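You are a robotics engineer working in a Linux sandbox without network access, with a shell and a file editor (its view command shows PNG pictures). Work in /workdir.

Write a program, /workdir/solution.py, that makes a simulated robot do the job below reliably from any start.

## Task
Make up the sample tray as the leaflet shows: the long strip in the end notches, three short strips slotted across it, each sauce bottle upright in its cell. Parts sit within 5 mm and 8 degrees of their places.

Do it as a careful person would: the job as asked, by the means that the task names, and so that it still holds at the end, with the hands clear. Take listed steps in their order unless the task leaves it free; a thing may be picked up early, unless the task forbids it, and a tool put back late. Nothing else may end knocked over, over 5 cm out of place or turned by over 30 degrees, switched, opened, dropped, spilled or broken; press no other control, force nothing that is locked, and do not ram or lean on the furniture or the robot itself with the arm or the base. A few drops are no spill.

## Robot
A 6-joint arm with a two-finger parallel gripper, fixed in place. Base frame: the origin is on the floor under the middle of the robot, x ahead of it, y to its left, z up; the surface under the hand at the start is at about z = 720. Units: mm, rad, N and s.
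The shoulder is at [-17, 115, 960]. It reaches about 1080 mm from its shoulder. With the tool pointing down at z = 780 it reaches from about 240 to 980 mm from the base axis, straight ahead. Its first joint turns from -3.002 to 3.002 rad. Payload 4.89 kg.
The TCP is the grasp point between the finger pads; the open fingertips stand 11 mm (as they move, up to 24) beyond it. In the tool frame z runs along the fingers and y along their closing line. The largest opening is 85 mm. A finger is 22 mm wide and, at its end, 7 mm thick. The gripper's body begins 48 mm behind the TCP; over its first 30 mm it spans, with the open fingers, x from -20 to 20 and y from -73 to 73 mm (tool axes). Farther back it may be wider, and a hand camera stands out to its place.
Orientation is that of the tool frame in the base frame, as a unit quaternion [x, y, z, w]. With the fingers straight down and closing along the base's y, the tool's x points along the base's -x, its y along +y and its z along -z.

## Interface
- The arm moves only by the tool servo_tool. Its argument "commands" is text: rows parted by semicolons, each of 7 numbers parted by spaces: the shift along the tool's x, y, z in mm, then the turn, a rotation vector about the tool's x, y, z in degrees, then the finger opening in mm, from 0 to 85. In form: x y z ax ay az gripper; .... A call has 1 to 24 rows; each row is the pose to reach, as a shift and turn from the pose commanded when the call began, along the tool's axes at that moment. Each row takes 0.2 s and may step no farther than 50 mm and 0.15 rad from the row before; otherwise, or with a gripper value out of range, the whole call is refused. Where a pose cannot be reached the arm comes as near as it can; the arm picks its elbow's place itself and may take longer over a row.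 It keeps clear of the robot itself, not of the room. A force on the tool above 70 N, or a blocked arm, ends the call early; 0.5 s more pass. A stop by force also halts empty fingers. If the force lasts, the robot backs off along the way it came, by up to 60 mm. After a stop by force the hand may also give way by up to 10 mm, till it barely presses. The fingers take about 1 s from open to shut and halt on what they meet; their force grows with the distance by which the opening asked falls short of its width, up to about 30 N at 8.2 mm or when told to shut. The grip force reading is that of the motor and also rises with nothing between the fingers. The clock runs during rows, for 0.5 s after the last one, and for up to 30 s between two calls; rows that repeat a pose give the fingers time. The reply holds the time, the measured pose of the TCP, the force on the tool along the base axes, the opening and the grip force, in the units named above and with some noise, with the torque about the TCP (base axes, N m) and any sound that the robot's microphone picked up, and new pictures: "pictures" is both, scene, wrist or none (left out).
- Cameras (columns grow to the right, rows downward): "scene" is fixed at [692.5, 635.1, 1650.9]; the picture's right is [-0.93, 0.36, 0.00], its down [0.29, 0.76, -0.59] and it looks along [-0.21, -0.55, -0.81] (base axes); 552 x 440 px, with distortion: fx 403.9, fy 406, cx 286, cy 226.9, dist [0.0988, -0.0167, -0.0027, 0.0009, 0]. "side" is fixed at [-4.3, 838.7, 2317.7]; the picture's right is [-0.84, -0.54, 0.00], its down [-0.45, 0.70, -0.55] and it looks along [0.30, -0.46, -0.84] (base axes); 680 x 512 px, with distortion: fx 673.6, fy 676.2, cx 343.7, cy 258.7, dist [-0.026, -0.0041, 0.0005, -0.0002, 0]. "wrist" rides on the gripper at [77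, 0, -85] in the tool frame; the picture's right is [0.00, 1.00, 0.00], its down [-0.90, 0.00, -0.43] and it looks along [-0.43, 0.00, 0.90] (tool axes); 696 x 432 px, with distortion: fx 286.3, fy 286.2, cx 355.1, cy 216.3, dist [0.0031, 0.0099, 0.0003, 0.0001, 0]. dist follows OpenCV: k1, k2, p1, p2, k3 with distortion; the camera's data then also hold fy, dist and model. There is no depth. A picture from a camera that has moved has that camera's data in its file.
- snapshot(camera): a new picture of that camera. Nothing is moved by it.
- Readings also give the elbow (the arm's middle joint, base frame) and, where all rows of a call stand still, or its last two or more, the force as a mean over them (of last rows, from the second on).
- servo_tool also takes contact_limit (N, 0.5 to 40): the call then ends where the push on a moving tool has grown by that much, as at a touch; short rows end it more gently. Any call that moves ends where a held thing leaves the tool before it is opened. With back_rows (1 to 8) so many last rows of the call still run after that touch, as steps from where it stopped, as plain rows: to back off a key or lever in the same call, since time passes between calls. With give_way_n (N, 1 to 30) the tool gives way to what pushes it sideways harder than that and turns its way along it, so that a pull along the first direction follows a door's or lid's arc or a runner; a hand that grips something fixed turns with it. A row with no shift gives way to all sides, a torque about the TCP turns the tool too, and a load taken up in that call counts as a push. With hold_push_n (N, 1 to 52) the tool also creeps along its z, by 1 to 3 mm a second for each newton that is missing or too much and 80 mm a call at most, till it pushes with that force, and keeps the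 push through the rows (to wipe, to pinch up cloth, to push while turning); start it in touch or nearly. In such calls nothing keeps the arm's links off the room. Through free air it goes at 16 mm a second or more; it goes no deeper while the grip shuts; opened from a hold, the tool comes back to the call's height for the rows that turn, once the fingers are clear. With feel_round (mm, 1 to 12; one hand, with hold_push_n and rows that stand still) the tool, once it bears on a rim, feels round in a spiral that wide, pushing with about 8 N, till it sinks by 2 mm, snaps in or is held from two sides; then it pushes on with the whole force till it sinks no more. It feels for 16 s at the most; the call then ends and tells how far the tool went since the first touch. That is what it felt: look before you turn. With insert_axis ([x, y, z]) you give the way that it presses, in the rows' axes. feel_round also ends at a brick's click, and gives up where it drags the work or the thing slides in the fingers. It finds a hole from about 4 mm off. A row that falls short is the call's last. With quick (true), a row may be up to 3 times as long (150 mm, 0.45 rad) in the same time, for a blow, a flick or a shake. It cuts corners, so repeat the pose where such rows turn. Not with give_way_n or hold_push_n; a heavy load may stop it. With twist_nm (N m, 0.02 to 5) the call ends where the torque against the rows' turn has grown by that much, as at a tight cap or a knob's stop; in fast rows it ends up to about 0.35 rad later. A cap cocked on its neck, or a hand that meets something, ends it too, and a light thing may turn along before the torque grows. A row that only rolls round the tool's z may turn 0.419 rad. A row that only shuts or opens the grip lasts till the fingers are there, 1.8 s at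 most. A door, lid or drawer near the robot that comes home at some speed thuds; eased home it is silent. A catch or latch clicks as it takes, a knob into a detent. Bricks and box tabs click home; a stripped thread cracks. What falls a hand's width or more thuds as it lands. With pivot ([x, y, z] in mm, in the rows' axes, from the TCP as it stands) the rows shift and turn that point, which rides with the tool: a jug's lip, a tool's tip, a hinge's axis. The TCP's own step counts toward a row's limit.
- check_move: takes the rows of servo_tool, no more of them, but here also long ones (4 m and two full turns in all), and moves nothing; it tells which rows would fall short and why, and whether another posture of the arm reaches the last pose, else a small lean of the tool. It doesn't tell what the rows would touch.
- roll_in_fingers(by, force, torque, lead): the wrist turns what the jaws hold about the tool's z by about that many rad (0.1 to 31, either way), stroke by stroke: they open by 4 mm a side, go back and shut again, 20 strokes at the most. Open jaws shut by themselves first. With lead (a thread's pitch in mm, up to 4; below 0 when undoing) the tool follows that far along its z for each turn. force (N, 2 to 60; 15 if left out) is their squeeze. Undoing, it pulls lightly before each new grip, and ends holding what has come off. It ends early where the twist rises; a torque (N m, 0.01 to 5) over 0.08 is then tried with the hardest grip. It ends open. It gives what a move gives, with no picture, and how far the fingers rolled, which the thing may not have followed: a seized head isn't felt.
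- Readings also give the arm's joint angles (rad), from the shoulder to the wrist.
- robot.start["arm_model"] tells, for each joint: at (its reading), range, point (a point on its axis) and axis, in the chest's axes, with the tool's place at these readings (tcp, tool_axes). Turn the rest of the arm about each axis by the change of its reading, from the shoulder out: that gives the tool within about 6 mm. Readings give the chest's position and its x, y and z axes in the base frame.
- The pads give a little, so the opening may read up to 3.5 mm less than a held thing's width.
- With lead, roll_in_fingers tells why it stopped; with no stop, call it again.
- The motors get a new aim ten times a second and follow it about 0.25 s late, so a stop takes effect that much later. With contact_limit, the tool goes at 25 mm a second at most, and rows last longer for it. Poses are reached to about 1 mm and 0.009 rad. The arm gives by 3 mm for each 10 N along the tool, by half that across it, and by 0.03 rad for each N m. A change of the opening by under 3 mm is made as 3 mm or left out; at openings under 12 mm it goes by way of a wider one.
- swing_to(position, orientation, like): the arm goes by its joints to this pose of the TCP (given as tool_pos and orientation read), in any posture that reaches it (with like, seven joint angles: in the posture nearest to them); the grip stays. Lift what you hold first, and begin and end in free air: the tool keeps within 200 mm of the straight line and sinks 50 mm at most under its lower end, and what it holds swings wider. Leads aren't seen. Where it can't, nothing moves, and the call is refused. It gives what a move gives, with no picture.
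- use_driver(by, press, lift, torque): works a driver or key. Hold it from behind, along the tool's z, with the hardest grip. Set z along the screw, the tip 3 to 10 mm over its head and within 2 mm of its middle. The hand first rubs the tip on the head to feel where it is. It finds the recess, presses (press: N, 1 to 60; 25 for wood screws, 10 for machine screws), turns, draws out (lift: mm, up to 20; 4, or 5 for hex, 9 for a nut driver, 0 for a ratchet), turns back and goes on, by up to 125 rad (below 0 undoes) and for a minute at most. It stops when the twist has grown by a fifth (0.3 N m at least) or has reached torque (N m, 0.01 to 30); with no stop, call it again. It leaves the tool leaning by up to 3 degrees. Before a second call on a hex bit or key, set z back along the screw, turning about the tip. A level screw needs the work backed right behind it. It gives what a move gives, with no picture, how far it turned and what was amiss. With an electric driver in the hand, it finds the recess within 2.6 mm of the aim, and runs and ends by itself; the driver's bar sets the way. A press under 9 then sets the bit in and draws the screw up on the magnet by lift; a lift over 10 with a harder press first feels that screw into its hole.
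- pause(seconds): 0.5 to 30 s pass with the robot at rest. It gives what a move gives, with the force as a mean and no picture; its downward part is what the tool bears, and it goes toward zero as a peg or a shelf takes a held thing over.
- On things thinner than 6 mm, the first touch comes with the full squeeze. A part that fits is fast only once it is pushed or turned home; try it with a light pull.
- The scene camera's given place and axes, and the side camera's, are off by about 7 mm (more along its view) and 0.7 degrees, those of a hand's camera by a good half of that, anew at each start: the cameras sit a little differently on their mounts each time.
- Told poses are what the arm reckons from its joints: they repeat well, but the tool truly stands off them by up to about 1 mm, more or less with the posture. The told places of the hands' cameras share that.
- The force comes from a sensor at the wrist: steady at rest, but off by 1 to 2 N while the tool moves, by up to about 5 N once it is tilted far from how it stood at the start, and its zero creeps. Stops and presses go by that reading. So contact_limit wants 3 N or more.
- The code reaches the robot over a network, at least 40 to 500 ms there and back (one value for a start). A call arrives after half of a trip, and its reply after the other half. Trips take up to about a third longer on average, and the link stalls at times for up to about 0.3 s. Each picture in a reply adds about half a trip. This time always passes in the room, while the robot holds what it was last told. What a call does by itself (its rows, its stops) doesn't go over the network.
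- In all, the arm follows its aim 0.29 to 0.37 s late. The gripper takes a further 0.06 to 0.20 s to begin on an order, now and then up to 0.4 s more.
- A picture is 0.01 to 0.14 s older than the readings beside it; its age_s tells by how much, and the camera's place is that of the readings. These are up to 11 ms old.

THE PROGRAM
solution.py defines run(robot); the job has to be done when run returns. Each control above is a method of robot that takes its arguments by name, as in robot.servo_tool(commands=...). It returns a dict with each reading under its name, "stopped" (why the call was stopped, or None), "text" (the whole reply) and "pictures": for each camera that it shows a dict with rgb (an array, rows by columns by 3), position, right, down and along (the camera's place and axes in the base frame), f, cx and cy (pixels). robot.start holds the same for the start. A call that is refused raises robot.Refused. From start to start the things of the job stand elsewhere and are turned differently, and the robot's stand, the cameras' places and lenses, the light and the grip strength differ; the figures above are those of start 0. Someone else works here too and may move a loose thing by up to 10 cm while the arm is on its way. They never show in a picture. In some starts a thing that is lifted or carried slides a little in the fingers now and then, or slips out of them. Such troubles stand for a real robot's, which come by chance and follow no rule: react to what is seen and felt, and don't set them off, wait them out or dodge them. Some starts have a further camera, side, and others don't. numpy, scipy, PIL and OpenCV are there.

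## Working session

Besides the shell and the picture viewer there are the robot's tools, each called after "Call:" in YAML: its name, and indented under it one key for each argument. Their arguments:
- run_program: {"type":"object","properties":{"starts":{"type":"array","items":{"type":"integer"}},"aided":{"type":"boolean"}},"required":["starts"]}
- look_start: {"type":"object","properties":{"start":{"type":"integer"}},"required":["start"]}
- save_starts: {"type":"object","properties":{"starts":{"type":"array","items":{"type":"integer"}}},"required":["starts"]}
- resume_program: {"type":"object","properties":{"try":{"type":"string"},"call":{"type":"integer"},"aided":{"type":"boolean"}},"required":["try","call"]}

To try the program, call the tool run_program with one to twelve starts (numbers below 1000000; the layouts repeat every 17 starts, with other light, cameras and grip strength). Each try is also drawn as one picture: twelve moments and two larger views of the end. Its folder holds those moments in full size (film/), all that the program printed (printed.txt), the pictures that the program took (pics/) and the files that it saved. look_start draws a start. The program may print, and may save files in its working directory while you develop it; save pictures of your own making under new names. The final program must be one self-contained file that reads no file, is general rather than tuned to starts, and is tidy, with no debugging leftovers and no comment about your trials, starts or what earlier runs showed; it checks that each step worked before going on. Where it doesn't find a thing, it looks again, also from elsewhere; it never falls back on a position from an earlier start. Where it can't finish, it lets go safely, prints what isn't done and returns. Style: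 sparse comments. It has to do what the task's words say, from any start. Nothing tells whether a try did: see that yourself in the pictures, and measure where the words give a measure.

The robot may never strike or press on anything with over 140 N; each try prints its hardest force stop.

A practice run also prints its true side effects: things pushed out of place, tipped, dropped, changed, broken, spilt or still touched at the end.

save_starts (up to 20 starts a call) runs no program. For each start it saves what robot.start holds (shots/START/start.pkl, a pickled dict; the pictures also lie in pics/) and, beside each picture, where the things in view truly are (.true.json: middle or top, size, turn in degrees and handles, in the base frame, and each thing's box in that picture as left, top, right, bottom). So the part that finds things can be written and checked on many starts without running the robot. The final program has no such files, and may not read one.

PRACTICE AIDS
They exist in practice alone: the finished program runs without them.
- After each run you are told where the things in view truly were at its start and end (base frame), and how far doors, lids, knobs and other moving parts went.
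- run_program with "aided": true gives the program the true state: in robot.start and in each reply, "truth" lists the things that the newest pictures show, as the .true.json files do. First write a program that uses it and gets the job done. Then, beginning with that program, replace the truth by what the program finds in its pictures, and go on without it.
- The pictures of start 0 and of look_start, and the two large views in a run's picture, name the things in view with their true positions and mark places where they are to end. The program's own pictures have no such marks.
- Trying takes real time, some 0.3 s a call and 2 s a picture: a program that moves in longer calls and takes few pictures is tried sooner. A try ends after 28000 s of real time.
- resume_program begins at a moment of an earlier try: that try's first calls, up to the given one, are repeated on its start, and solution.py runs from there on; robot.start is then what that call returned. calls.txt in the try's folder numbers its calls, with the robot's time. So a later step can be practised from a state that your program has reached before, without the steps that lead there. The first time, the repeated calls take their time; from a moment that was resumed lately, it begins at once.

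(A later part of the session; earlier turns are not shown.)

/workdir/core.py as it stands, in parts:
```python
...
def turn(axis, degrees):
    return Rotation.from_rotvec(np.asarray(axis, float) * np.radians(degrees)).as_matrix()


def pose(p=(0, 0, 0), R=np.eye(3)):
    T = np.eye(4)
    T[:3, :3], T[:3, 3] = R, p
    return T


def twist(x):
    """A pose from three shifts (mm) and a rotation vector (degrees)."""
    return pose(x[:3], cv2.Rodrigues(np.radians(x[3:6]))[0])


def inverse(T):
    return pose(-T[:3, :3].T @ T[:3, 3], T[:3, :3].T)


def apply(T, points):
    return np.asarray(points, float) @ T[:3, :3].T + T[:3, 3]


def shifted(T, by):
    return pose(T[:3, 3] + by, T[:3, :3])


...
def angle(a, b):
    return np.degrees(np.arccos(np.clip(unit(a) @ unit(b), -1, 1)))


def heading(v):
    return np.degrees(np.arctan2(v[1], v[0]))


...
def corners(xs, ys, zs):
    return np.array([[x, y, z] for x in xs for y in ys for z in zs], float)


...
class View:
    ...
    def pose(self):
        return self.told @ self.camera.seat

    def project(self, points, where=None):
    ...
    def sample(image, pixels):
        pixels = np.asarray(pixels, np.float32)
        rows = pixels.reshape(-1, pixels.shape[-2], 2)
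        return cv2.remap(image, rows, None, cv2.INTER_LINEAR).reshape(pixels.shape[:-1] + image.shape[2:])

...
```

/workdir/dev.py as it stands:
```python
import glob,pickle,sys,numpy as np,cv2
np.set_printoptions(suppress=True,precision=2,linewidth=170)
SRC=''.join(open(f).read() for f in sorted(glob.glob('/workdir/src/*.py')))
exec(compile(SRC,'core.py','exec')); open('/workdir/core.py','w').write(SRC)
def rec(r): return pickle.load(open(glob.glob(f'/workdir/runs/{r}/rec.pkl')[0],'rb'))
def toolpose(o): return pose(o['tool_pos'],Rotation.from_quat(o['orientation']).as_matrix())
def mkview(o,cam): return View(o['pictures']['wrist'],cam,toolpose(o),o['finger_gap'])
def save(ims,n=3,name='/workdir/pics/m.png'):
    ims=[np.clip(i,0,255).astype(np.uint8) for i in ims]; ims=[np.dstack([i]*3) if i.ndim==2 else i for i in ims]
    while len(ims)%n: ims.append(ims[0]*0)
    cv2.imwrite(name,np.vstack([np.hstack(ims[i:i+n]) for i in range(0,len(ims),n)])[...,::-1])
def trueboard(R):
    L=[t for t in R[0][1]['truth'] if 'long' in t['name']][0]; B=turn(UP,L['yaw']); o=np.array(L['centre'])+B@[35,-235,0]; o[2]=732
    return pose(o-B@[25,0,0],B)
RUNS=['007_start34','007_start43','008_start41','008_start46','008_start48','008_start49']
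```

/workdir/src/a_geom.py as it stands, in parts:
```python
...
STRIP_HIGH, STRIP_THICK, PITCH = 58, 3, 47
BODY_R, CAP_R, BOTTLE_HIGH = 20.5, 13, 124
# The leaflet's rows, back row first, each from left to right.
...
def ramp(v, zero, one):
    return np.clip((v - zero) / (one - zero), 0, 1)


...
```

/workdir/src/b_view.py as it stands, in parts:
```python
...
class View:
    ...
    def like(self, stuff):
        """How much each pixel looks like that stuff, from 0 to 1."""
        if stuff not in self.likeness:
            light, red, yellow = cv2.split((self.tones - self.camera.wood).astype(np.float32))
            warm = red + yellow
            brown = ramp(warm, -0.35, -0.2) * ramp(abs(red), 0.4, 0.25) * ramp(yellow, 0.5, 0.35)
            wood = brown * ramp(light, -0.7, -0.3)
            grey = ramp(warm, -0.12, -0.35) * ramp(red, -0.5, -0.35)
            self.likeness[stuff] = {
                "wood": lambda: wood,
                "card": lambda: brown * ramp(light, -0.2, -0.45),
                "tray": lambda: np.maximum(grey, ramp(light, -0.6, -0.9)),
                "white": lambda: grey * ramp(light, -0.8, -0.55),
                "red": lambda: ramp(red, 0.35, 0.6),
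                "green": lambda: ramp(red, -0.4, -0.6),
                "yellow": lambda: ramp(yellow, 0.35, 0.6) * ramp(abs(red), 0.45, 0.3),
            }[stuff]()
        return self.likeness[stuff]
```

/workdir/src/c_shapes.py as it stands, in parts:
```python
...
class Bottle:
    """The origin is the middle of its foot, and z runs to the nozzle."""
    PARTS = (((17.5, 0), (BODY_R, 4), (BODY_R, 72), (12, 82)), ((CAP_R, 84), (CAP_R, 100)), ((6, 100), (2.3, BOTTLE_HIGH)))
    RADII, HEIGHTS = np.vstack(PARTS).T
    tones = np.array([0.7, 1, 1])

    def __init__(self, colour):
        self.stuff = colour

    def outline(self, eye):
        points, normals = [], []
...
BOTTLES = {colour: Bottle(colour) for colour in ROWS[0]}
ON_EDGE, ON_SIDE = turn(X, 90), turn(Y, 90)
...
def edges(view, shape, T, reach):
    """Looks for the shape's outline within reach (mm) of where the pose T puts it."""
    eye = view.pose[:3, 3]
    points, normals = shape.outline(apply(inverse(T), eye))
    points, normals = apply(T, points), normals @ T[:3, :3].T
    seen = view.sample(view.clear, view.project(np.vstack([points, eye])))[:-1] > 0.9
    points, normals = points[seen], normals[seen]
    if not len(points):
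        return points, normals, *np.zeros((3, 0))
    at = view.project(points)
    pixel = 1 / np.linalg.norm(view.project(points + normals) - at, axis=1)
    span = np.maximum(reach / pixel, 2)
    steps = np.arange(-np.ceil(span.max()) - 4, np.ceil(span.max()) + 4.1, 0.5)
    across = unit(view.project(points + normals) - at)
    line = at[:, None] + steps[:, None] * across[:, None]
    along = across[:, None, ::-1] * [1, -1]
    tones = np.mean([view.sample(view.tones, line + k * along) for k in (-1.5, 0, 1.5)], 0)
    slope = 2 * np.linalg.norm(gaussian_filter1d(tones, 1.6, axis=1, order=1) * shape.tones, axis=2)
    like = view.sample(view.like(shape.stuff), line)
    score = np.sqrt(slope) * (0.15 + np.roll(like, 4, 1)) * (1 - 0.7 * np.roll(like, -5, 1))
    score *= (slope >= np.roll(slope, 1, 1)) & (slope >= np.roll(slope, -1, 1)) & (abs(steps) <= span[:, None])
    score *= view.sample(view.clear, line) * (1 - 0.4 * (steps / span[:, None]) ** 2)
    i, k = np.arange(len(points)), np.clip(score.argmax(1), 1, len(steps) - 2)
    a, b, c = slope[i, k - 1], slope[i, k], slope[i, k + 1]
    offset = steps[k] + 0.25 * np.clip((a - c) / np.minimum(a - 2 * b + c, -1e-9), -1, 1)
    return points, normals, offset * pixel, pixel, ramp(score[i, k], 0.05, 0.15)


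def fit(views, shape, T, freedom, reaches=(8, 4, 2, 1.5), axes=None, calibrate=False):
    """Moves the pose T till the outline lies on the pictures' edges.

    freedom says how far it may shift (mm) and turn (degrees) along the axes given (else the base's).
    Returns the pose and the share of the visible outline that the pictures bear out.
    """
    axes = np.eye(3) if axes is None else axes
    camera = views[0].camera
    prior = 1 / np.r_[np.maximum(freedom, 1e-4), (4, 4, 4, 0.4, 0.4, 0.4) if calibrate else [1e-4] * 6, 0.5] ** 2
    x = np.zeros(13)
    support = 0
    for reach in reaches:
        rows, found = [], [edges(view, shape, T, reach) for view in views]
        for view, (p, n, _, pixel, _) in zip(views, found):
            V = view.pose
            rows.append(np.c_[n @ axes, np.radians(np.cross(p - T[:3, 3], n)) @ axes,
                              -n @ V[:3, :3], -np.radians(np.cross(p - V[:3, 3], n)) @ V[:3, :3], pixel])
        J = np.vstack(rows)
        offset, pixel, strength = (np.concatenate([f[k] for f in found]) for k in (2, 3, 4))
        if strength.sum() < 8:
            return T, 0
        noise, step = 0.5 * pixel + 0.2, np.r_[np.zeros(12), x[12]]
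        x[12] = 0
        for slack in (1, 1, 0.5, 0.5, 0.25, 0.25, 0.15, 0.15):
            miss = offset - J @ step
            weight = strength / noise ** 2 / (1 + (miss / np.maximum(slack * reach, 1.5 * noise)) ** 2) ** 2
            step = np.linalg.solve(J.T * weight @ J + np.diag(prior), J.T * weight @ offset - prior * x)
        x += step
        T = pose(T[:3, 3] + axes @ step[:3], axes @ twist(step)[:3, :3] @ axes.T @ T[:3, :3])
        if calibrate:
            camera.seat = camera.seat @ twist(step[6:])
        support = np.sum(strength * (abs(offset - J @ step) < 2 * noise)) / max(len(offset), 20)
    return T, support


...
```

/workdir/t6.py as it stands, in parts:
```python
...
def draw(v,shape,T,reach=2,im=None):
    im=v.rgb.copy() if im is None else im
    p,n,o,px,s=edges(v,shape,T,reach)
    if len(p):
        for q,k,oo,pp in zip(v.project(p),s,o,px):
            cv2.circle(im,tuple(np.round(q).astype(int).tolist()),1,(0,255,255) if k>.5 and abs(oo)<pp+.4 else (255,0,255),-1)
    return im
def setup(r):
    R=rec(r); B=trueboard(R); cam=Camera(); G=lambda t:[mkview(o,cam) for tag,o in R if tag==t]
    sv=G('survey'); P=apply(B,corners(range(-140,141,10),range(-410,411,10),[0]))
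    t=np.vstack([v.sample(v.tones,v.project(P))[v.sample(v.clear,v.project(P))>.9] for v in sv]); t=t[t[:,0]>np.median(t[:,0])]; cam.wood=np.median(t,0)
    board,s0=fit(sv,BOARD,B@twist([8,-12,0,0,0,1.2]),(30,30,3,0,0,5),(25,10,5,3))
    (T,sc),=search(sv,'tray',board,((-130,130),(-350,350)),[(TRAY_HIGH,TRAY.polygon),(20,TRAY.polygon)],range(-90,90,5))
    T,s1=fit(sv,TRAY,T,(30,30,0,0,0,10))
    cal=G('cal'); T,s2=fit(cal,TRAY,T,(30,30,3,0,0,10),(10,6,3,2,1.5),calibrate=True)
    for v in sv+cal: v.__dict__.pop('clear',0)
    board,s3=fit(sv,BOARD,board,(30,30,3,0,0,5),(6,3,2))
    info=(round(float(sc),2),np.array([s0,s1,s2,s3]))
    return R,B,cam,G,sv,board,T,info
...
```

```bash
cd /workdir; python - <<'E'
s=open('t6.py').read()
s=s.replace("cal=G('cal'); T,s2=fit(cal,TRAY","cal=G('cal')[:6]; T,s2=fit(cal+sv,TRAY")
open('t6.py','w').write(s)
E
cat > t8.py <<'E'
from t6 import *
rng=np.random.default_rng(0); ims=[]
def near(o,n,p): return min([t for t in o['truth'] if n in t['name']],key=lambda t:np.linalg.norm(np.array(t['centre'])-p))
for r in RUNS:
    R,B,cam,G,sv,board,T0,info=setup(r); off=T0[:3,3]-apply(B,[25,0,0]); print(r,off)
    st=[o for t,o in R if t=='strip']; print('  strip',end='')
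    for k in range(4):
        vs=[mkview(o,cam) for o in st[2*k:2*k+2]]; sh=SHORT if k else LONG; c=apply(B,[-40,235+50*k,31] if k else [-10,235,31])
        T,s=fit(vs,sh,pose(c+off+rng.normal(0,2,3)*[1,1,0],B[:3,:3]@ON_EDGE),(10,10,3,0,0,3)); print(' |',round(s,2),(B[:3,:3].T@(T[:3,3]-c-off)).round(1),round(heading(B[:3,:3].T@T[:3,0]),1),end='')
        if r==RUNS[4] and k in(0,2): ims.append(draw(vs[0],sh,T))
    print('\n  hover',end='')
    for tag,o in R:
        if tag=='hover':
            t=near(o,'bottle',np.array(o['tool_pos'])-[0,0,106]); sh=BOTTLES[t['name'].split()[0]]; c=np.array(t['centre'])-[0,0,62]; v=mkview(o,cam)
            T,s=fit([v],sh,pose(c+off*[1,1,0]+rng.normal(0,2,3)*[1,1,0]),(10,10,0,0,0,0)); print(' |',sh.stuff[0],round(s,2),(T[:3,3]-c-off).round(1)[:2],end='')
            if r==RUNS[4] and sh.stuff=='white' and len(ims)<3: ims.append(draw(v,sh,T))
    print('\n  held',end='')
    for tag,o in R:
        if tag=='bheld' and o['finger_gap']>15:
            t=near(o,'bottle',np.array(o['tool_pos'])-[0,0,47]); sh=BOTTLES[t['name'].split()[0]]; c=np.array(t['centre'])-[0,0,62]; v=mkview(o,cam)
            T,s=fit([v],sh,shifted(pose(v.tool[:3,3]-[0,0,109]),rng.normal(0,2,3)*[0,0,1]),(3,1,8,.3,4,0),axes=v.tool[:3,:3]); print(' |',sh.stuff[0],round(s,2),(v.tool[:3,:3].T@(apply(T,[0,0,62])-t['centre']-off*[1,1,0])).round(1),round(angle(T[:3,2],UP),1),end='')
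            if r in(RUNS[4],RUNS[0]) and sh.stuff=='white': ims.append(draw(v,sh,T))
    print('\n  tray',end='')
    for tag,o in R:
        if tag in('bheld','held','final'):
            v=mkview(o,cam); T,s=fit([v],TRAY,T0@twist([*rng.normal(0,1.5,2),0,0,0,.5]),(10,10,0,0,0,5)); E=inverse(T0)@T; print(' |',tag[0],round(s,2),E[:2,3].round(1),round(heading(E[:3,0]),1),end='')
            if r==RUNS[3] and tag=='bheld': last=draw(v,TRAY,T)
    print()
ims.append(last); save([i[:330,100:600] for i in ims],4)
E
python t8.py | sed 's/  */ /g; s/\[ /[/g; s/ \]/]/g'
```

```text
007_start34 [0.05 0.23 -0.52]
 strip | 0.87 [-0.8 -0.9 0.9] 0.0 | 0.92 [-0.6 -1. -2.7] 0.2 | 0.91 [-0.6 -1.2 -3.4] 0.2 | 0.89 [-0.6 -1.2 -2.9] 0.2
 hover | r 0.84 [-0.1 -0.9] | y 0.85 [0.2 -0.5] | g 0.52 [0.1 0.1] | w 0.64 [-0.1 -0.1] | w 0.74 [0. -0.7] | y 0.86 [-0. -0.4] | g 0.5 [-0.1 0.4] | r 0.83 [-0.1 -0.1]
 held | r 0.87 [-1. -0.2 5.2] 1.0 | y 0.87 [-0.3 0.2 2.9] 0.5 | g 0.41 [0.4 -0.4 -0.3] 0.4 | w 0.5 [0.6 0.5 3.1] 0.8 | w 0.81 [1.3 -0.6 2.4] 1.5 | y 0.77 [-0.4 0.5 5.7] 0.4 | g 0.3 [-2.7 0.1 8.8] 1.6 | r 0.78 [-0.2 0.5 4.3] 0.6
 tray | h 0.83 [0.7 -0.2] -0.1 | h 0.94 [0.3 -1.] -0.0 | h 0.92 [0.1 -0.8] -0.3 | h 0.89 [-0.2 -1.] -0.3 | b 0.68 [0.6 -0.3] -0.2 | b 0.63 [0.4 -0.2] -0.3 | b 0.6 [0.8 0.] -0.3 | b 0.55 [-0.3 2.5] 0.0 | b 0.58 [-0.3 -0.2] 0.0 | b 0.65 [0. -0.] -0.1 | b 0.6 [0.4 -0.2] -0.1 | b 0.7 [0.5 3.8] -0.1 | f 0.52 [-0. 0.3] -0.2 | f 0.63 [0.7 -0.8] -0.1 | f 0.45 [0.9 0.3] 0.0
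007_start43 [-0.43 -0.05 -0.46]
 strip | 0.88 [-0.2 -0.7 -2.] -0.1 | 0.91 [-0.1 -0.8 -2.1] 0.1 | 0.91 [0.2 -0.7 -3.5] 0.1 | 0.91 [0. -0.9 -1.8] 0.1
 hover | r 0.77 [-0.4 -0.3] | y 0.83 [-0.6 0.1] | g 0.53 [-0.6 0.5] | w 0.66 [-0.5 0.] | g 0.49 [-0.4 0.1] | y 0.78 [-0.4 -0.2] | r 0.75 [-0.4 0.3] | w 0.63 [-1. -0.5]
 held | r 0.81 [-2.4 0.3 5.6] 0.9 | y 0.84 [-0.5 0.7 3.6] 0.5 | g 0.34 [-0.4 0.5 3.6] 0.3 | w 0.45 [-1.1 0.2 0.1] 1.8 | g 0.35 [1.1 0. 2.9] 1.0 | y 0.67 [-2.1 1.2 5.8] 0.7 | r 0.64 [-0.8 1.2 4.4] 0.3 | w 0.69 [1.1 0.1 0.] 0.3
 tray | h 0.99 [-0.1 -0.2] -0.1 | h 0.9 [0.8 0.1] -0.1 | h 0.89 [0.8 0.1] -0.0 | h 0.81 [0.7 0.3] -0.0 | b 0.82 [1.3 0.2] -0.1 | b 0.73 [1.2 0.7] 0.1 | b 0.7 [1.2 0.8] 0.1 | b 0.52 [1.2 4.7] 0.1 | b 0.68 [0.6 0.4] 0.2 | b 0.74 [0.6 0.9] 0.2 | b 0.7 [0.5 6.2] 0.1 | b 0.52 [0.5 0.7] 0.3 | f 0.53 [2.4 0.2] -1.0 | f 0.57 [0.7 0.2] 0.3 | f 0.48 [1.7 0.6] 0.1
008_start41 [1.34 -0.4 -0.5]
 strip | 0.82 [-0.3 0. -1.5] -0.1 | 0.86 [-0. -0.1 -1.3] 0.2 | 0.81 [-0.4 -0. -1.9] 0.1 | 0.8 [-0.5 -0.3 -0.6] 0.2
 hover | r 0.87 [-0.7 -0.3] | r 0.72 [-0.1 -0.4] | y 0.9 [-1.3 -0.3] | g 0.72 [-0.5 -0.5] | w 0.62 [-0.7 -0.2] | w 0.64 [-0.2 0.2] | g 0.51 [-0.5 -0.5] | y 0.85 [-0.8 -0.4] | r 0.83 [-0.8 -0.1]
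 held | r 0.82 [-2. 0.6 5.7] 1.0 | y 0.87 [-0.5 0.8 2.5] 0.3 | g 0.35 [-0.1 0.8 2.3] 0.7 | w 0.52 [0.8 0.5 -1.9] 0.6 | w 0.78 [1.6 0.6 -1.4] 0.6 | g 0.26 [1.4 0.1 2.3] 1.3 | y 0.77 [-1.1 0.8 5.7] 0.6 | r 0.72 [-0.5 -0. 4.] 0.2
 tray | h 0.96 [0.2 0.3] -0.1 | h 0.96 [-1.9 0.5] -0.2 | h 0.95 [-1.1 -1.8] 0.1 | h 0.91 [-0.8 -2.2] 0.1 | b 0.95 [-0.6 -2.] 0.0 | b 0.82 [-0.6 -1.9] 0.0 | b 0.7 [-0.6 -0.9] 0.3 | b 0.78 [-0.4 -1.2] 0.2 | b 0.55 [-1.6 1.4] 0.5 | b 0.56 [-0.9 -1.] 0.3 | b 0.65 [-0.7 -0.8] 0.2 | b 0.67 [-0.9 -1.] 0.2 | b 0.65 [-0.7 5.2] 0.2 | f 0.54 [-0.6 -0.9] -0.2 | f 0.57 [-0.9 -0.9] 0.2 | f 0.54 [0.1 -0.7] 0.1
008_start46 [0.31 0.58 -1.12]
 strip | 0.83 [-0.1 -0.2 -1.2] -0.1 | 0.89 [0. -0.5 -1.4] 0.1 | 0.87 [0.1 -0.4 -2.2] 0.1 | 0.89 [0. -0.4 -2.1] 0.1
 hover | r 0.73 [0.6 -0.1] | y 0.84 [-0.7 -0.9] | g 0.76 [-0.3 -0.6] | w 0.71 [-0. -0.6] | w 0.7 [-0.5 -0.7] | g 0.51 [-0.1 -0.5] | y 0.86 [0.3 -1.] | r 0.75 [0.2 -0.4]
 held | r 0.85 [-1.9 -0.5 6.4] 0.9 | y 0.8 [0. 0.5 3.7] 0.6 | g 0.41 [-0.2 0.5 2.6] 0.4 | w 0.66 [1.9 -0.2 1.9] 1.4 | w 0.82 [0.9 -0.2 3.7] 1.1 | g 0.36 [-0.3 -0.6 3.9] 0.1 | y 0.71 [-1.5 0. 5.8] 0.5 | r 0.69 [-1. 0.7 4.6] 0.2
 tray | h 0.99 [-0. -0.1] -0.0 | h 0.96 [-0.1 0.2] -0.0 | h 0.95 [-0.3 -0.3] 0.0 | h 0.93 [-0.2 -0.1] 0.0 | b 0.8 [0. 0.] 0.0 | b 0.77 [0.1 -0.2] 0.0 | b 0.77 [0.4 0.1] 0.1 | b 0.57 [-1.1 2.8] 0.2 | b 0.57 [-0. 0.] 0.1 | b 0.58 [-0.3 0.2] 0.0 | b 0.66 [0. -0.2] 0.1 | b 0.67 [-0.2 5.3] 0.1 | f 0.5 [-0.8 0.3] 0.0 | f 0.6 [-0.5 0.] 0.1 | f 0.55 [0. 0.9] 0.2
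008_start48 [1.38 -0.06 -1.75]
 strip | 0.75 [-0.3 -0.3 -2.2] -0.1 | 0.74 [-0.4 -0.2 -2.8] 0.2 | 0.74 [-0.4 -0.2 -2.5] 0.2 | 0.77 [-0.6 -0.2 -3.] 0.2
 hover | r 0.71 [-1.2 -0.6] | y 0.88 [-0.8 -0.8] | g 0.49 [-1. -0.5] | w 0.68 [-0.8 -0.] | w 0.67 [-0.9 -0.1] | y 0.79 [-1. -0.5] | g 0.16 [-4.8 -3.4] | g 0.5 [-0.8 -0.3] | r 0.75 [-1.1 -1.]
 held | r 0.92 [-2.3 -0.2 9.] 1.0 | y 0.88 [1.1 0.4 3.7] 1.1 | g 0.29 [-0. 1.5 2.6] 0.8 | w 0.45 [1.4 1.3 0.2] 0.5 | w 0.75 [2. -0.1 -0.4] 0.5 | y 0.78 [-0.8 1.1 5.9] 0.2 | g 0.33 [-3.3 0.4 9.4] 1.7 | r 0.63 [-0.6 0.5 5.2] 0.3
 tray | h 0.98 [-0.4 0.1] -0.1 | h 0.99 [-0.4 0.3] -0.1 | h 0.98 [-0.4 0.1] -0.1 | h 0.98 [-0.3 0.] -0.2 | b 0.82 [-0.4 -0.2] -0.1 | b 0.82 [0. -0.] -0.0 | b 0.83 [-0.1 0.6] 0.0 | b 0.62 [-1.5 3.] 0.2 | b 0.55 [-0.5 0.2] 0.0 | b 0.69 [-0.5 0.1] -0.0 | b 0.64 [-0.4 0.2] -0.1 | b 0.64 [-0.5 0.1] -0.1 | b 0.71 [-0.4 5.3] 0.0 | f 0.46 [0.6 0.6] -0.3 | f 0.58 [-0.3 0.1] -0.0 | f 0.52 [0.2 0.5] -0.2
008_start49 [0.55 -0.8 0.09]
 strip | 0.82 [-0.1 -0.3 -2.2] 0.0 | 0.85 [-0.1 -0.5 -2.4] 0.2 | 0.82 [-0.4 -0.6 -2.2] 0.3 | 0.84 [-0.1 -0.1 -3.4] 0.2
 hover | r 0.8 [-0.5 -0.1] | y 0.91 [-0.1 0.1] | g 0.57 [-0.1 -0.] | w 0.67 [0.2 0.4] | w 0.7 [0. 0.1] | g 0.51 [-0.2 0.3] | y 0.87 [-0.1 0.4] | r 0.76 [-0.1 -0.1]
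 held | r 0.88 [-2.6 0.2 6.2] 1.3 | y 0.82 [-0.4 0.7 3.2] 0.3 | g 0.32 [-0.3 0.3 2.6] 0.7 | w 0.53 [-0.3 0.2 -12.] 4.7 | w 0.78 [1.2 0.5 -1.] 0.3 | g 0.36 [-2.7 0.7 6.8] 1.3 | y 0.76 [-1.3 1.3 5.1] 0.4 | r 0.8 [-1.3 0.9 3.9] 0.1
 tray | h 0.96 [-0.3 -0.4] 0.0 | h 0.91 [0.1 -0.2] 0.1 | h 0.83 [-0.4 -0.3] 0.0 | h 0.85 [-0. 0.1] -0.0 | b 0.71 [0.1 0.] 0.0 | b 0.64 [0.6 0.7] 0.1 | b 0.66 [0.5 0.6] 0.1 | b 0.66 [0.6 0.1] 0.1 | b 0.58 [-0.2 0.8] 0.2 | b 0.6 [-0.1 0.5] 0.1 | b 0.61 [-0.6 0.6] 0.1 | b 0.64 [-0.1 6.9] 0.0 | f 0.54 [0.8 0.5] -0.3 | f 0.61 [0. 0.5] -0.1 | f 0.51 [0.6 0.8] 0.0
```

View /workdir/pics/m.png

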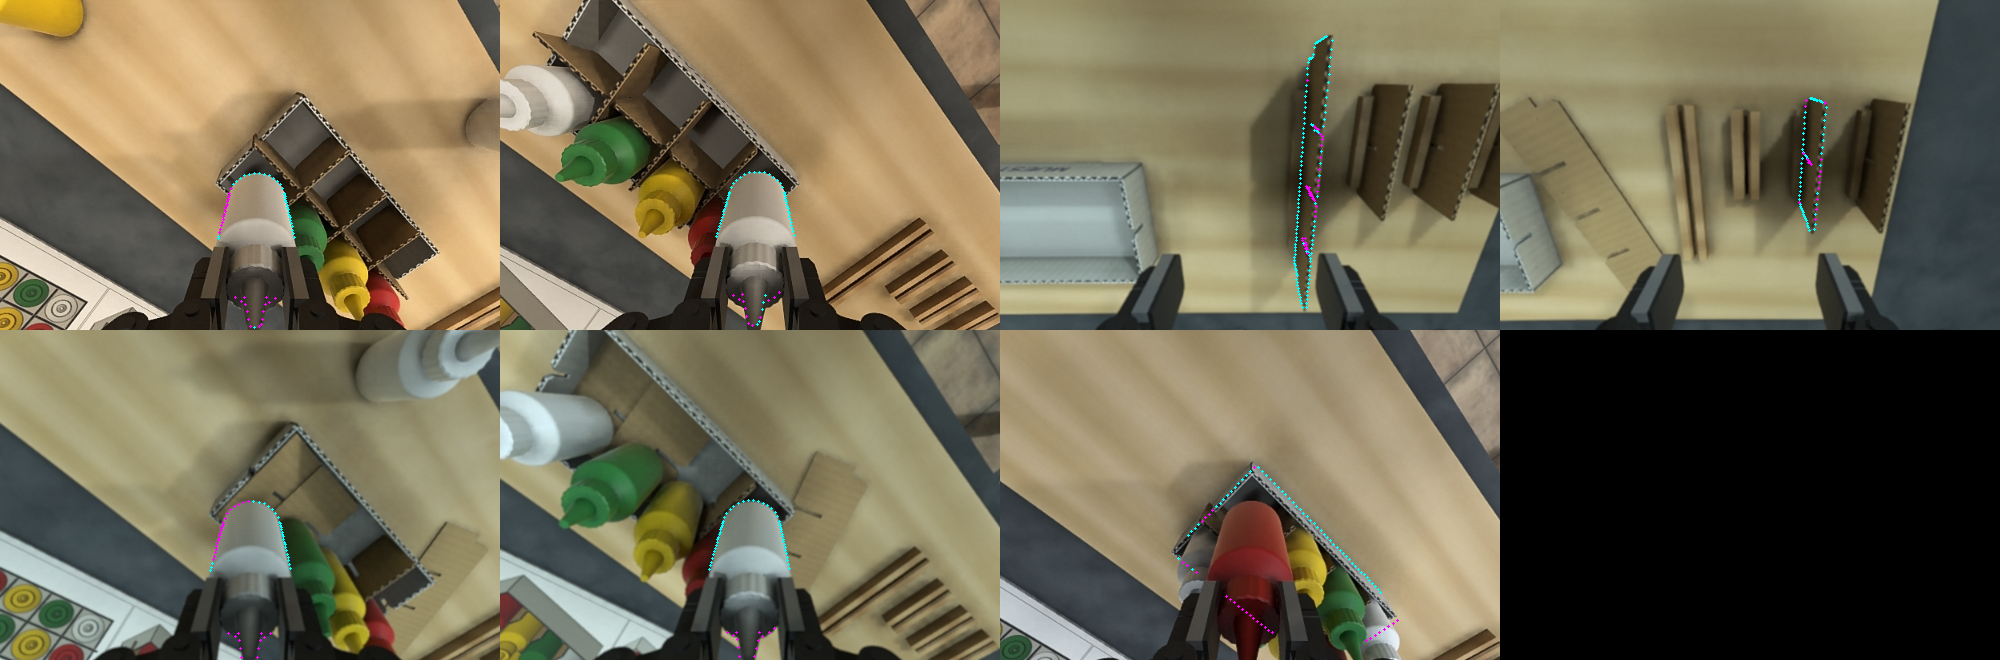

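```bash
cd /workdir; python - <<'E'
s=open('src/c_shapes.py').read()
s=s.replace("""    tones = np.mean([view.sample(view.tones, line + k * along) for k in (-1.5, 0, 1.5)], 0)
    slope = 2 * np.linalg.norm(gaussian_filter1d(tones, 1.6, axis=1, order=1) * shape.tones, axis=2)
""","""    rgb = np.mean([view.sample(view.rgb, line + k * along) for k in (-1.5, -0.5, 0.5, 1.5)], 0)
    change = gaussian_filter1d(rgb, 2, axis=1, order=1) @ [[1 / 3, 1, 0], [1 / 3, -1, 1], [1 / 3, 0, -1]]
    slope = 2 * np.linalg.norm(change * shape.tones, axis=2)
""")
s=s.replace("    score = np.sqrt(slope) * (0.15","    score = np.sqrt(slope / (rgb.mean(2) + 20)) * (0.15")
open('src/c_shapes.py','w').write(s)
E
cat > t9.py <<'E'
from t6 import *
def near(o,n,p): return min([t for t in o['truth'] if n in t['name']],key=lambda t:np.linalg.norm(np.array(t['centre'])-p))
D=[];C={}
for r in RUNS:
    R,B,cam,G,sv,board,T0,info=setup(r); off=T0[:3,3]-apply(B,[25,0,0])
    for tag,o in R:
        if tag in('hover','regrasp','stood','lying2','lying','survey2'):
            v=mkview(o,cam)
            for t in o['truth']:
                if 'sauce' not in t['name']: continue
                sh=BOTTLES[t['name'].split()[0]]; c=np.array(t['centre'])+off*[1,1,0]
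                if np.linalg.norm(c-v.pose[:3,3])>300 or c[2]>796: continue
                if t['tilt']==0: Ts=[pose(c-[0,0,62])]; fr=(3,3,0,0,0,0)
                else: Ts=[pose(c,turn(UP,t['yaw']+k)@ON_SIDE)@pose((0,0,-62)) for k in(90,270)]; fr=(3,3,0,0,0,2)
                T,s=max([fit([v],sh,T,fr,(3,2)) for T in Ts],key=lambda a:a[1])
                px=v.project(apply(T,[[0,0,z] for z in range(10,120,5)])); C.setdefault(sh.stuff,[]).append((v.sample(v.tones,px)-cam.wood)[v.sample(v.clear,px)>.9])
                if s<.5 or sh.stuff=='white': continue
                p,n,of,pix,st=edges(v,sh,T,3); q=apply(inverse(T),p); nn=n@T[:3,:3]
                D.append(np.c_[q[:,2],np.hypot(q[:,0],q[:,1]),nn[:,2],of][st>.8])
    for v in G('cal'):
        px=v.project(apply(T0,corners(range(-40,41,10),range(-85,86,10),[4]))); C.setdefault('tray',[]).append(v.sample(v.tones,px)-cam.wood)
        px=v.project(apply(B,corners([-160,165],range(-200,200,10),[-12]))); C.setdefault('table',[]).append((v.sample(v.tones,px)-cam.wood)[v.sample(v.clear,px)>.9])
D=np.vstack(D)
for lo,hi in((-1,.1),(3.9,4.1),(5,25),(25,50),(50,71),(71.9,72.1),(72.5,81),(83.9,84.1),(85,99),(99.9,100.1),(101,110),(110,123),(123.9,125)):
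    d=D[(D[:,0]>=lo)&(D[:,0]<=hi)]
    out=[]
    for a,b in((-1,-.75),(-.75,-.35),(-.35,.35),(.35,.75),(.75,1)):
        e=d[(d[:,2]>=a)&(d[:,2]<b)]; out.append('%5.2f(%d)'%(np.median(e[:,3]),len(e)) if len(e)>10 else '   -   ')
    print(lo,hi,*out)
for k,v in C.items(): print(k,np.percentile(np.vstack(v),[5,25,50,75,95],axis=0).T.round(2).tolist())
E
python t9.py
```

```text
-1 0.1 -0.06(250) -0.23(46)    -       -       -   
3.9 4.1    -    -0.19(145) -0.17(367)    -       -   
5 25    -       -    -0.21(566)    -       -   
25 50    -       -    -0.27(865)    -       -   
50 71    -       -    -0.34(846)    -       -   
71.9 72.1    -       -     0.04(529)  0.95(148)    -   
72.5 81    -       -       -     1.65(157)    -   
83.9 84.1    -    -2.02(31)    -       -       -   
85 99    -       -    -0.24(270)    -       -   
99.9 100.1    -       -    -0.19(276) -0.15(306)  0.52(195)
101 110    -       -     0.10(119)    -       -   
110 123    -       -    -0.10(357)    -       -   
123.9 125    -       -    -0.45(38) -0.65(117) -0.40(108)
red [[-1.7, -1.37, -1.1, -0.67, -0.2], [0.54, 0.81, 1.01, 1.16, 1.27], [-0.27, -0.24, -0.18, -0.09, 0.08]]
yellow [[-1.28, -0.97, -0.73, -0.45, -0.16], [0.01, 0.03, 0.06, 0.1, 0.13], [0.71, 1.07, 1.18, 1.31, 1.55]]
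white [[-0.56, -0.38, -0.21, -0.02, 0.23], [-0.14, -0.13, -0.12, -0.08, -0.01], [-0.26, -0.24, -0.23, -0.18, -0.07]]
green [[-1.65, -1.33, -1.05, -0.81, -0.36], [-0.86, -0.77, -0.69, -0.6, -0.47], [0.05, 0.23, 0.35, 0.39, 0.46]]
tray [[-0.67, -0.36, -0.19, -0.06, 0.09], [-0.14, -0.13, -0.13, -0.12, -0.11], [-0.24, -0.23, -0.22, -0.22, -0.2]]
table [[-1.11, -0.85, -0.75, -0.69, -0.24], [-0.19, -0.18, -0.17, -0.13, -0.02], [-0.3, -0.29, -0.28, -0.23, -0.09]]
```

```bash
cd /workdir; python - <<'E'
s=open('src/c_shapes.py').read()
s=s.replace("""PARTS = (((17.5, 0), (BODY_R, 4), (BODY_R, 72), (12, 82)), ((CAP_R, 84), (CAP_R, 100)), ((6, 100), (2.3, BOTTLE_HIGH)))""",
"""PARTS = (((17.3, 0), (BODY_R, 4), (BODY_R, 74), (11, 85)), ((CAP_R, 86), (CAP_R, 100)), ((6, 100), (1.9, BOTTLE_HIGH)))""")
s=s.replace('''def fit(views, shape, T, freedom, reaches=(8, 4, 2, 1.5), axes=None, calibrate=False):''','''def fit(views, shape, T, freedom, reaches=(8, 4, 2, 1.5), about=None, calibrate=False):''')
s=s.replace("""    freedom says how far it may shift (mm) and turn (degrees) along the axes given (else the base's).
""","""    freedom says how far it may shift (mm) and turn (degrees) in the frame about (else on the base's axes).
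""")
s=s.replace("""    axes = np.eye(3) if axes is None else axes
""","""    about = pose(T[:3, 3]) if about is None else about
    axes = about[:3, :3]
""")
s=s.replace("np.cross(p - T[:3, 3], n)","np.cross(p - about[:3, 3], n)")
s=s.replace("""        T = pose(T[:3, 3] + axes @ step[:3], axes @ twist(step)[:3, :3] @ axes.T @ T[:3, :3])
""","""        T = about @ twist(step) @ inverse(about) @ T
        about = about @ pose(step[:3])
""")
open('src/c_shapes.py','w').write(s)
s=open('src/a_geom.py').read()
s=s.replace("BODY_R, CAP_R, BOTTLE_HIGH = 20.5, 13, 124","BODY_R, CAP_R, BOTTLE_HIGH = 20.3, 12.8, 124")
open('src/a_geom.py','w').write(s)
s=open('src/b_view.py').read()
a=s.index("            brown = ramp"); b=s.index("            }[stuff]()")
s=s[:a]+'''            brown = ramp(warm, -0.22, -0.1) * ramp(abs(red), 0.4, 0.25) * ramp(yellow, 0.55, 0.4)
            grey = ramp(warm, -0.06, -0.24) * ramp(red, -0.4, -0.28)
            self.likeness[stuff] = {
                "wood": lambda: brown * ramp(light, -0.7, -0.3),
                "card": lambda: brown * ramp(light, -0.15, -0.4),
                "tray": lambda: np.maximum(grey, ramp(light, -0.6, -0.9)),
                "white": lambda: grey * ramp(light, -0.7, -0.45),
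                "red": lambda: ramp(red, 0.3, 0.55),
                "green": lambda: ramp(red, -0.27, -0.47),
                "yellow": lambda: ramp(yellow, 0.35, 0.6) * ramp(abs(red), 0.4, 0.25),
'''+s[b:]
open('src/b_view.py','w').write(s)
s=open('t8.py').read()
s=s.replace("(3,1,8,.3,4,0),axes=v.tool[:3,:3]","(1,.7,8,.3,4,0),about=v.tool@pose((0,0,15))").replace("(10,10,3,0,0,3)","(10,10,0,0,0,3)").replace("pose(c+off+rng","pose(c+off*[1,1,0]+rng")
s=s.replace("if tag in('bheld','held','final')","if tag in('after','final')").replace("if r==RUNS[3] and tag=='bheld'","if r==RUNS[3]")
open('t8.py','w').write(s)
E
sed -i 's/(71.9,72.1),(72.5,81),(83.9,84.1),(85,99)/(73.9,74.1),(74.5,84),(85.9,86.1),(87,99)/' t9.py; python t9.py | head -13; python t8.py | sed 's/  */ /g; s/\[ /[/g; s/ \]/]/g' | grep -v strip
```

```text
-1 0.1  0.21(245)  0.07(44)    -       -       -   
3.9 4.1    -     0.06(163)  0.02(431)    -       -   
5 25    -       -    -0.02(604)    -       -   
25 50    -       -    -0.07(850)    -       -   
50 71    -       -    -0.15(875)    -       -   
73.9 74.1    -       -    -0.04(655)  0.35(221)    -   
74.5 84    -       -       -     0.48(169)    -   
85.9 86.1 -0.71(20) -0.75(38)    -       -       -   
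87 99    -       -    -0.02(224)    -       -   
99.9 100.1    -       -    -0.03(334)  0.02(417)  0.47(201)
101 110    -       -     0.23(124)    -       -   
110 123    -       -     0.14(441)    -       -   
123.9 125    -       -    -0.06(23) -0.32(160) -0.41(86)
007_start34 [-0.58 -0.19 -1.46]
 hover | r 0.89 [0. -0.8] | y 0.97 [0.2 -0.2] | g 0.54 [0.2 0.3] | w 0.73 [0. -0.2] | w 0.84 [0.1 -0.7] | y 0.95 [-0.1 -0.1] | g 0.59 [0. 0.5] | r 0.92 [0. 0.]
 held | r 0.93 [0.2 -0.2 1.2] 0.7 | y 0.82 [-0.9 -0. 4.3] 0.9 | g 0.74 [-0.5 -0.6 0.9] 0.2 | w 0.66 [-0.2 0.3 4.3] 0.9 | w 0.79 [-0. -0.4 1.] 0.3 | y 0.82 [0.8 -0.4 0.3] 0.3 | g 0.62 [0.6 -0.5 0.4] 0.4 | r 0.85 [0.3 -0.3 -0.] 0.6
 tray | a 0.99 [1.3 -0.9] -0.0 | a 0.96 [-0.1 -0.5] -0.3 | a 0.96 [0. -0.5] -0.3 | a 0.94 [-0.4 -0.5] -0.2 | f 0.55 [0.5 -0.3] -0.1 | f 0.6 [0.4 -1.1] -0.2 | f 0.57 [0.4 -0.2] -0.2
007_start43 [-0.88 -0.38 -0.72]
 hover | r 0.79 [0.2 0.2] | y 0.82 [0. 0.4] | g 0.56 [-0.1 0.8] | w 0.76 [0. 0.2] | g 0.51 [0.1 0.4] | y 0.79 [0.1 0.2] | r 0.81 [0. 0.6] | w 0.64 [-0.4 -0.3]
 held | r 0.87 [-1.4 0.2 4.] 0.5 | y 0.81 [-1.2 0.3 3.2] 0.3 | g 0.68 [-0.4 0.2 0.3] 0.4 | w 0.64 [-0.1 -0.5 -0.8] 0.5 | g 0.47 [-0.6 -0.1 4.7] 0.6 | y 0.73 [-1.3 0.4 3.] 0.6 | r 0.74 [-0.4 0.4 -0.3] 0.4 | w 0.66 [0.1 -0.1 0.3] 0.4
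 tray | a 0.98 [1. 0.4] 0.0 | a 0.97 [1.2 0.3] 0.1 | a 0.96 [1. 0.2] -0.0 | a 0.93 [1. 0.2] -0.0 | f 0.51 [1.2 0.1] 0.1 | f 0.6 [0.9 -0.1] 0.0 | f 0.64 [1.3 0.3] 0.1
008_start41 [0.9 -0.61 -1.05]
 hover | r 0.92 [-0.5 -0.3] | r 0.76 [0. -0.4] | y 0.88 [-0.6 -0.3] | g 0.79 [-0.3 -0.5] | w 0.65 [-0.5 -0.2] | w 0.64 [-0.1 0.1] | g 0.54 [-0.3 -0.5] | y 0.96 [-0.5 -0.2] | r 0.89 [-0.6 -0.3]
 held | r 0.84 [0.1 0.5 -0.3] 0.6 | y 0.81 [-0.9 0.2 4.] 0.8 | g 0.61 [0. 0.2 2.8] 0.7 | w 0.72 [0.5 0.1 -1.7] 0.5 | w 0.78 [0.7 0.5 -0.6] 0.3 | g 0.59 [-0.3 -0.3 4.1] 0.9 | y 0.79 [0.5 -0.1 -0.5] 0.5 | r 0.75 [0. -0.7 0.5] 0.4
 tray | a 0.99 [-1.8 0.1] -0.2 | a 0.96 [-0.7 -1.9] 0.1 | a 0.96 [-0.9 -2.] 0.1 | a 0.95 [-0.7 -1.8] 0.1 | f 0.55 [-0.6 -1.] 0.1 | f 0.59 [-0.1 -1.] 0.2 | f 0.6 [-0.4 -0.8] 0.2
008_start46 [0.28 0.27 -1.2]
 hover | r 0.73 [0.6 0.1] | y 0.82 [-0.4 -0.4] | g 0.87 [-0.2 -0.3] | w 0.8 [0.1 -0.5] | w 0.74 [-0.5 -0.7] | g 0.56 [-0.1 -0.3] | y 0.91 [0.2 -0.6] | r 0.79 [0.3 -0.3]
 held | r 0.77 [-0.1 -0.6 2.9] 0.4 | y 0.75 [-0.1 0.3 4.] 0.8 | g 0.72 [-0.1 0.2 0.4] 0.1 | w 0.8 [0.3 -0.3 3.8] 0.9 | w 0.84 [0.1 -0.2 4.5] 0.8 | g 0.82 [0.1 -0.4 0.1] 0.2 | y 0.66 [-0.2 -0.9 3.] 0.9 | r 0.67 [-0.1 -0.1 2.5] 0.9
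 tray | a 0.98 [-0.1 -0.3] 0.1 | a 0.96 [-0. 0.2] 0.1 | a 0.96 [-0.1 0.] 0.0 | a 0.95 [0. 0.1] 0.0 | f 0.51 [0.1 -0.1] 0.1 | f 0.61 [0.1 -0.] 0.1 | f 0.62 [0.1 0.6] 0.1
008_start48 [1.14 -0.13 -1.62]
 hover | r 0.81 [-0.8 -0.6] | y 0.94 [-0.4 -0.5] | g 0.54 [-0.6 -0.3] | w 0.73 [-0.5 -0.] | w 0.79 [-0.7 -0.1] | y 0.82 [-0.7 -0.3] | g 0.16 [-4.4 -4.4] | g 0.53 [-0.5 -0.1] | r 0.87 [-0.7 -0.9]
 held | r 0.85 [-0.1 -0.4 4.2] 0.2 | y 0.8 [1.2 -0.1 -0.] 0.4 | g 0.62 [-0.1 1. 1.] 0.4 | w 0.7 [1.8 1. -9.2] 2.2 | w 0.78 [1.2 -0.1 -0.5] 0.2 | y 0.67 [0.8 0.2 -0.8] 0.4 | g 0.55 [0.5 -0. 0.2] 0.3 | r 0.68 [-0.1 0.2 0.8] 0.4
 tray | a 0.98 [0.3 0.2] -0.1 | a 0.97 [0.1 -0.] -0.1 | a 0.97 [-0.3 -0.] -0.0 | a 0.97 [-0.3 -0.1] -0.1 | f 0.49 [0.4 0.4] -0.1 | f 0.62 [0.1 0.] -0.1 | f 0.64 [0.2 0.2] -0.0
008_start49 [0.13 -0.61 -0.52]
 hover | r 0.85 [-0.2 -0.3] | y 0.86 [-0. -0.] | g 0.68 [0. -0.2] | w 0.7 [0.3 0.1] | w 0.78 [0.2 -0.2] | g 0.52 [-0.2 0.2] | y 0.83 [0. -0.1] | r 0.84 [-0.1 -0.3]
 held | r 0.88 [0. 0.1 -0.8] 0.6 | y 0.79 [-0.2 0.2 3.2] 1.0 | g 0.65 [0.5 -0.1 -1.1] 0.3 | w 0.59 [1.7 0.1 -15.] 3.8 | w 0.78 [0.8 0.5 -1.] 0.1 | g 0.57 [0.9 0.1 -0.6] 0.3 | y 0.73 [0.5 0.3 -1.1] 0.3 | r 0.86 [0.6 0.2 -1.7] 0.6
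 tray | a 0.98 [0.2 -0.2] -0.0 | a 0.9 [0.3 0.1] 0.0 | a 0.95 [0.4 0.1] -0.0 | a 0.88 [0.3 0.2] -0.0 | f 0.53 [0.6 0.1] -0.1 | f 0.58 [0.5 0.1] -0.1 | f 0.6 [0.2 0.3] -0.0
```

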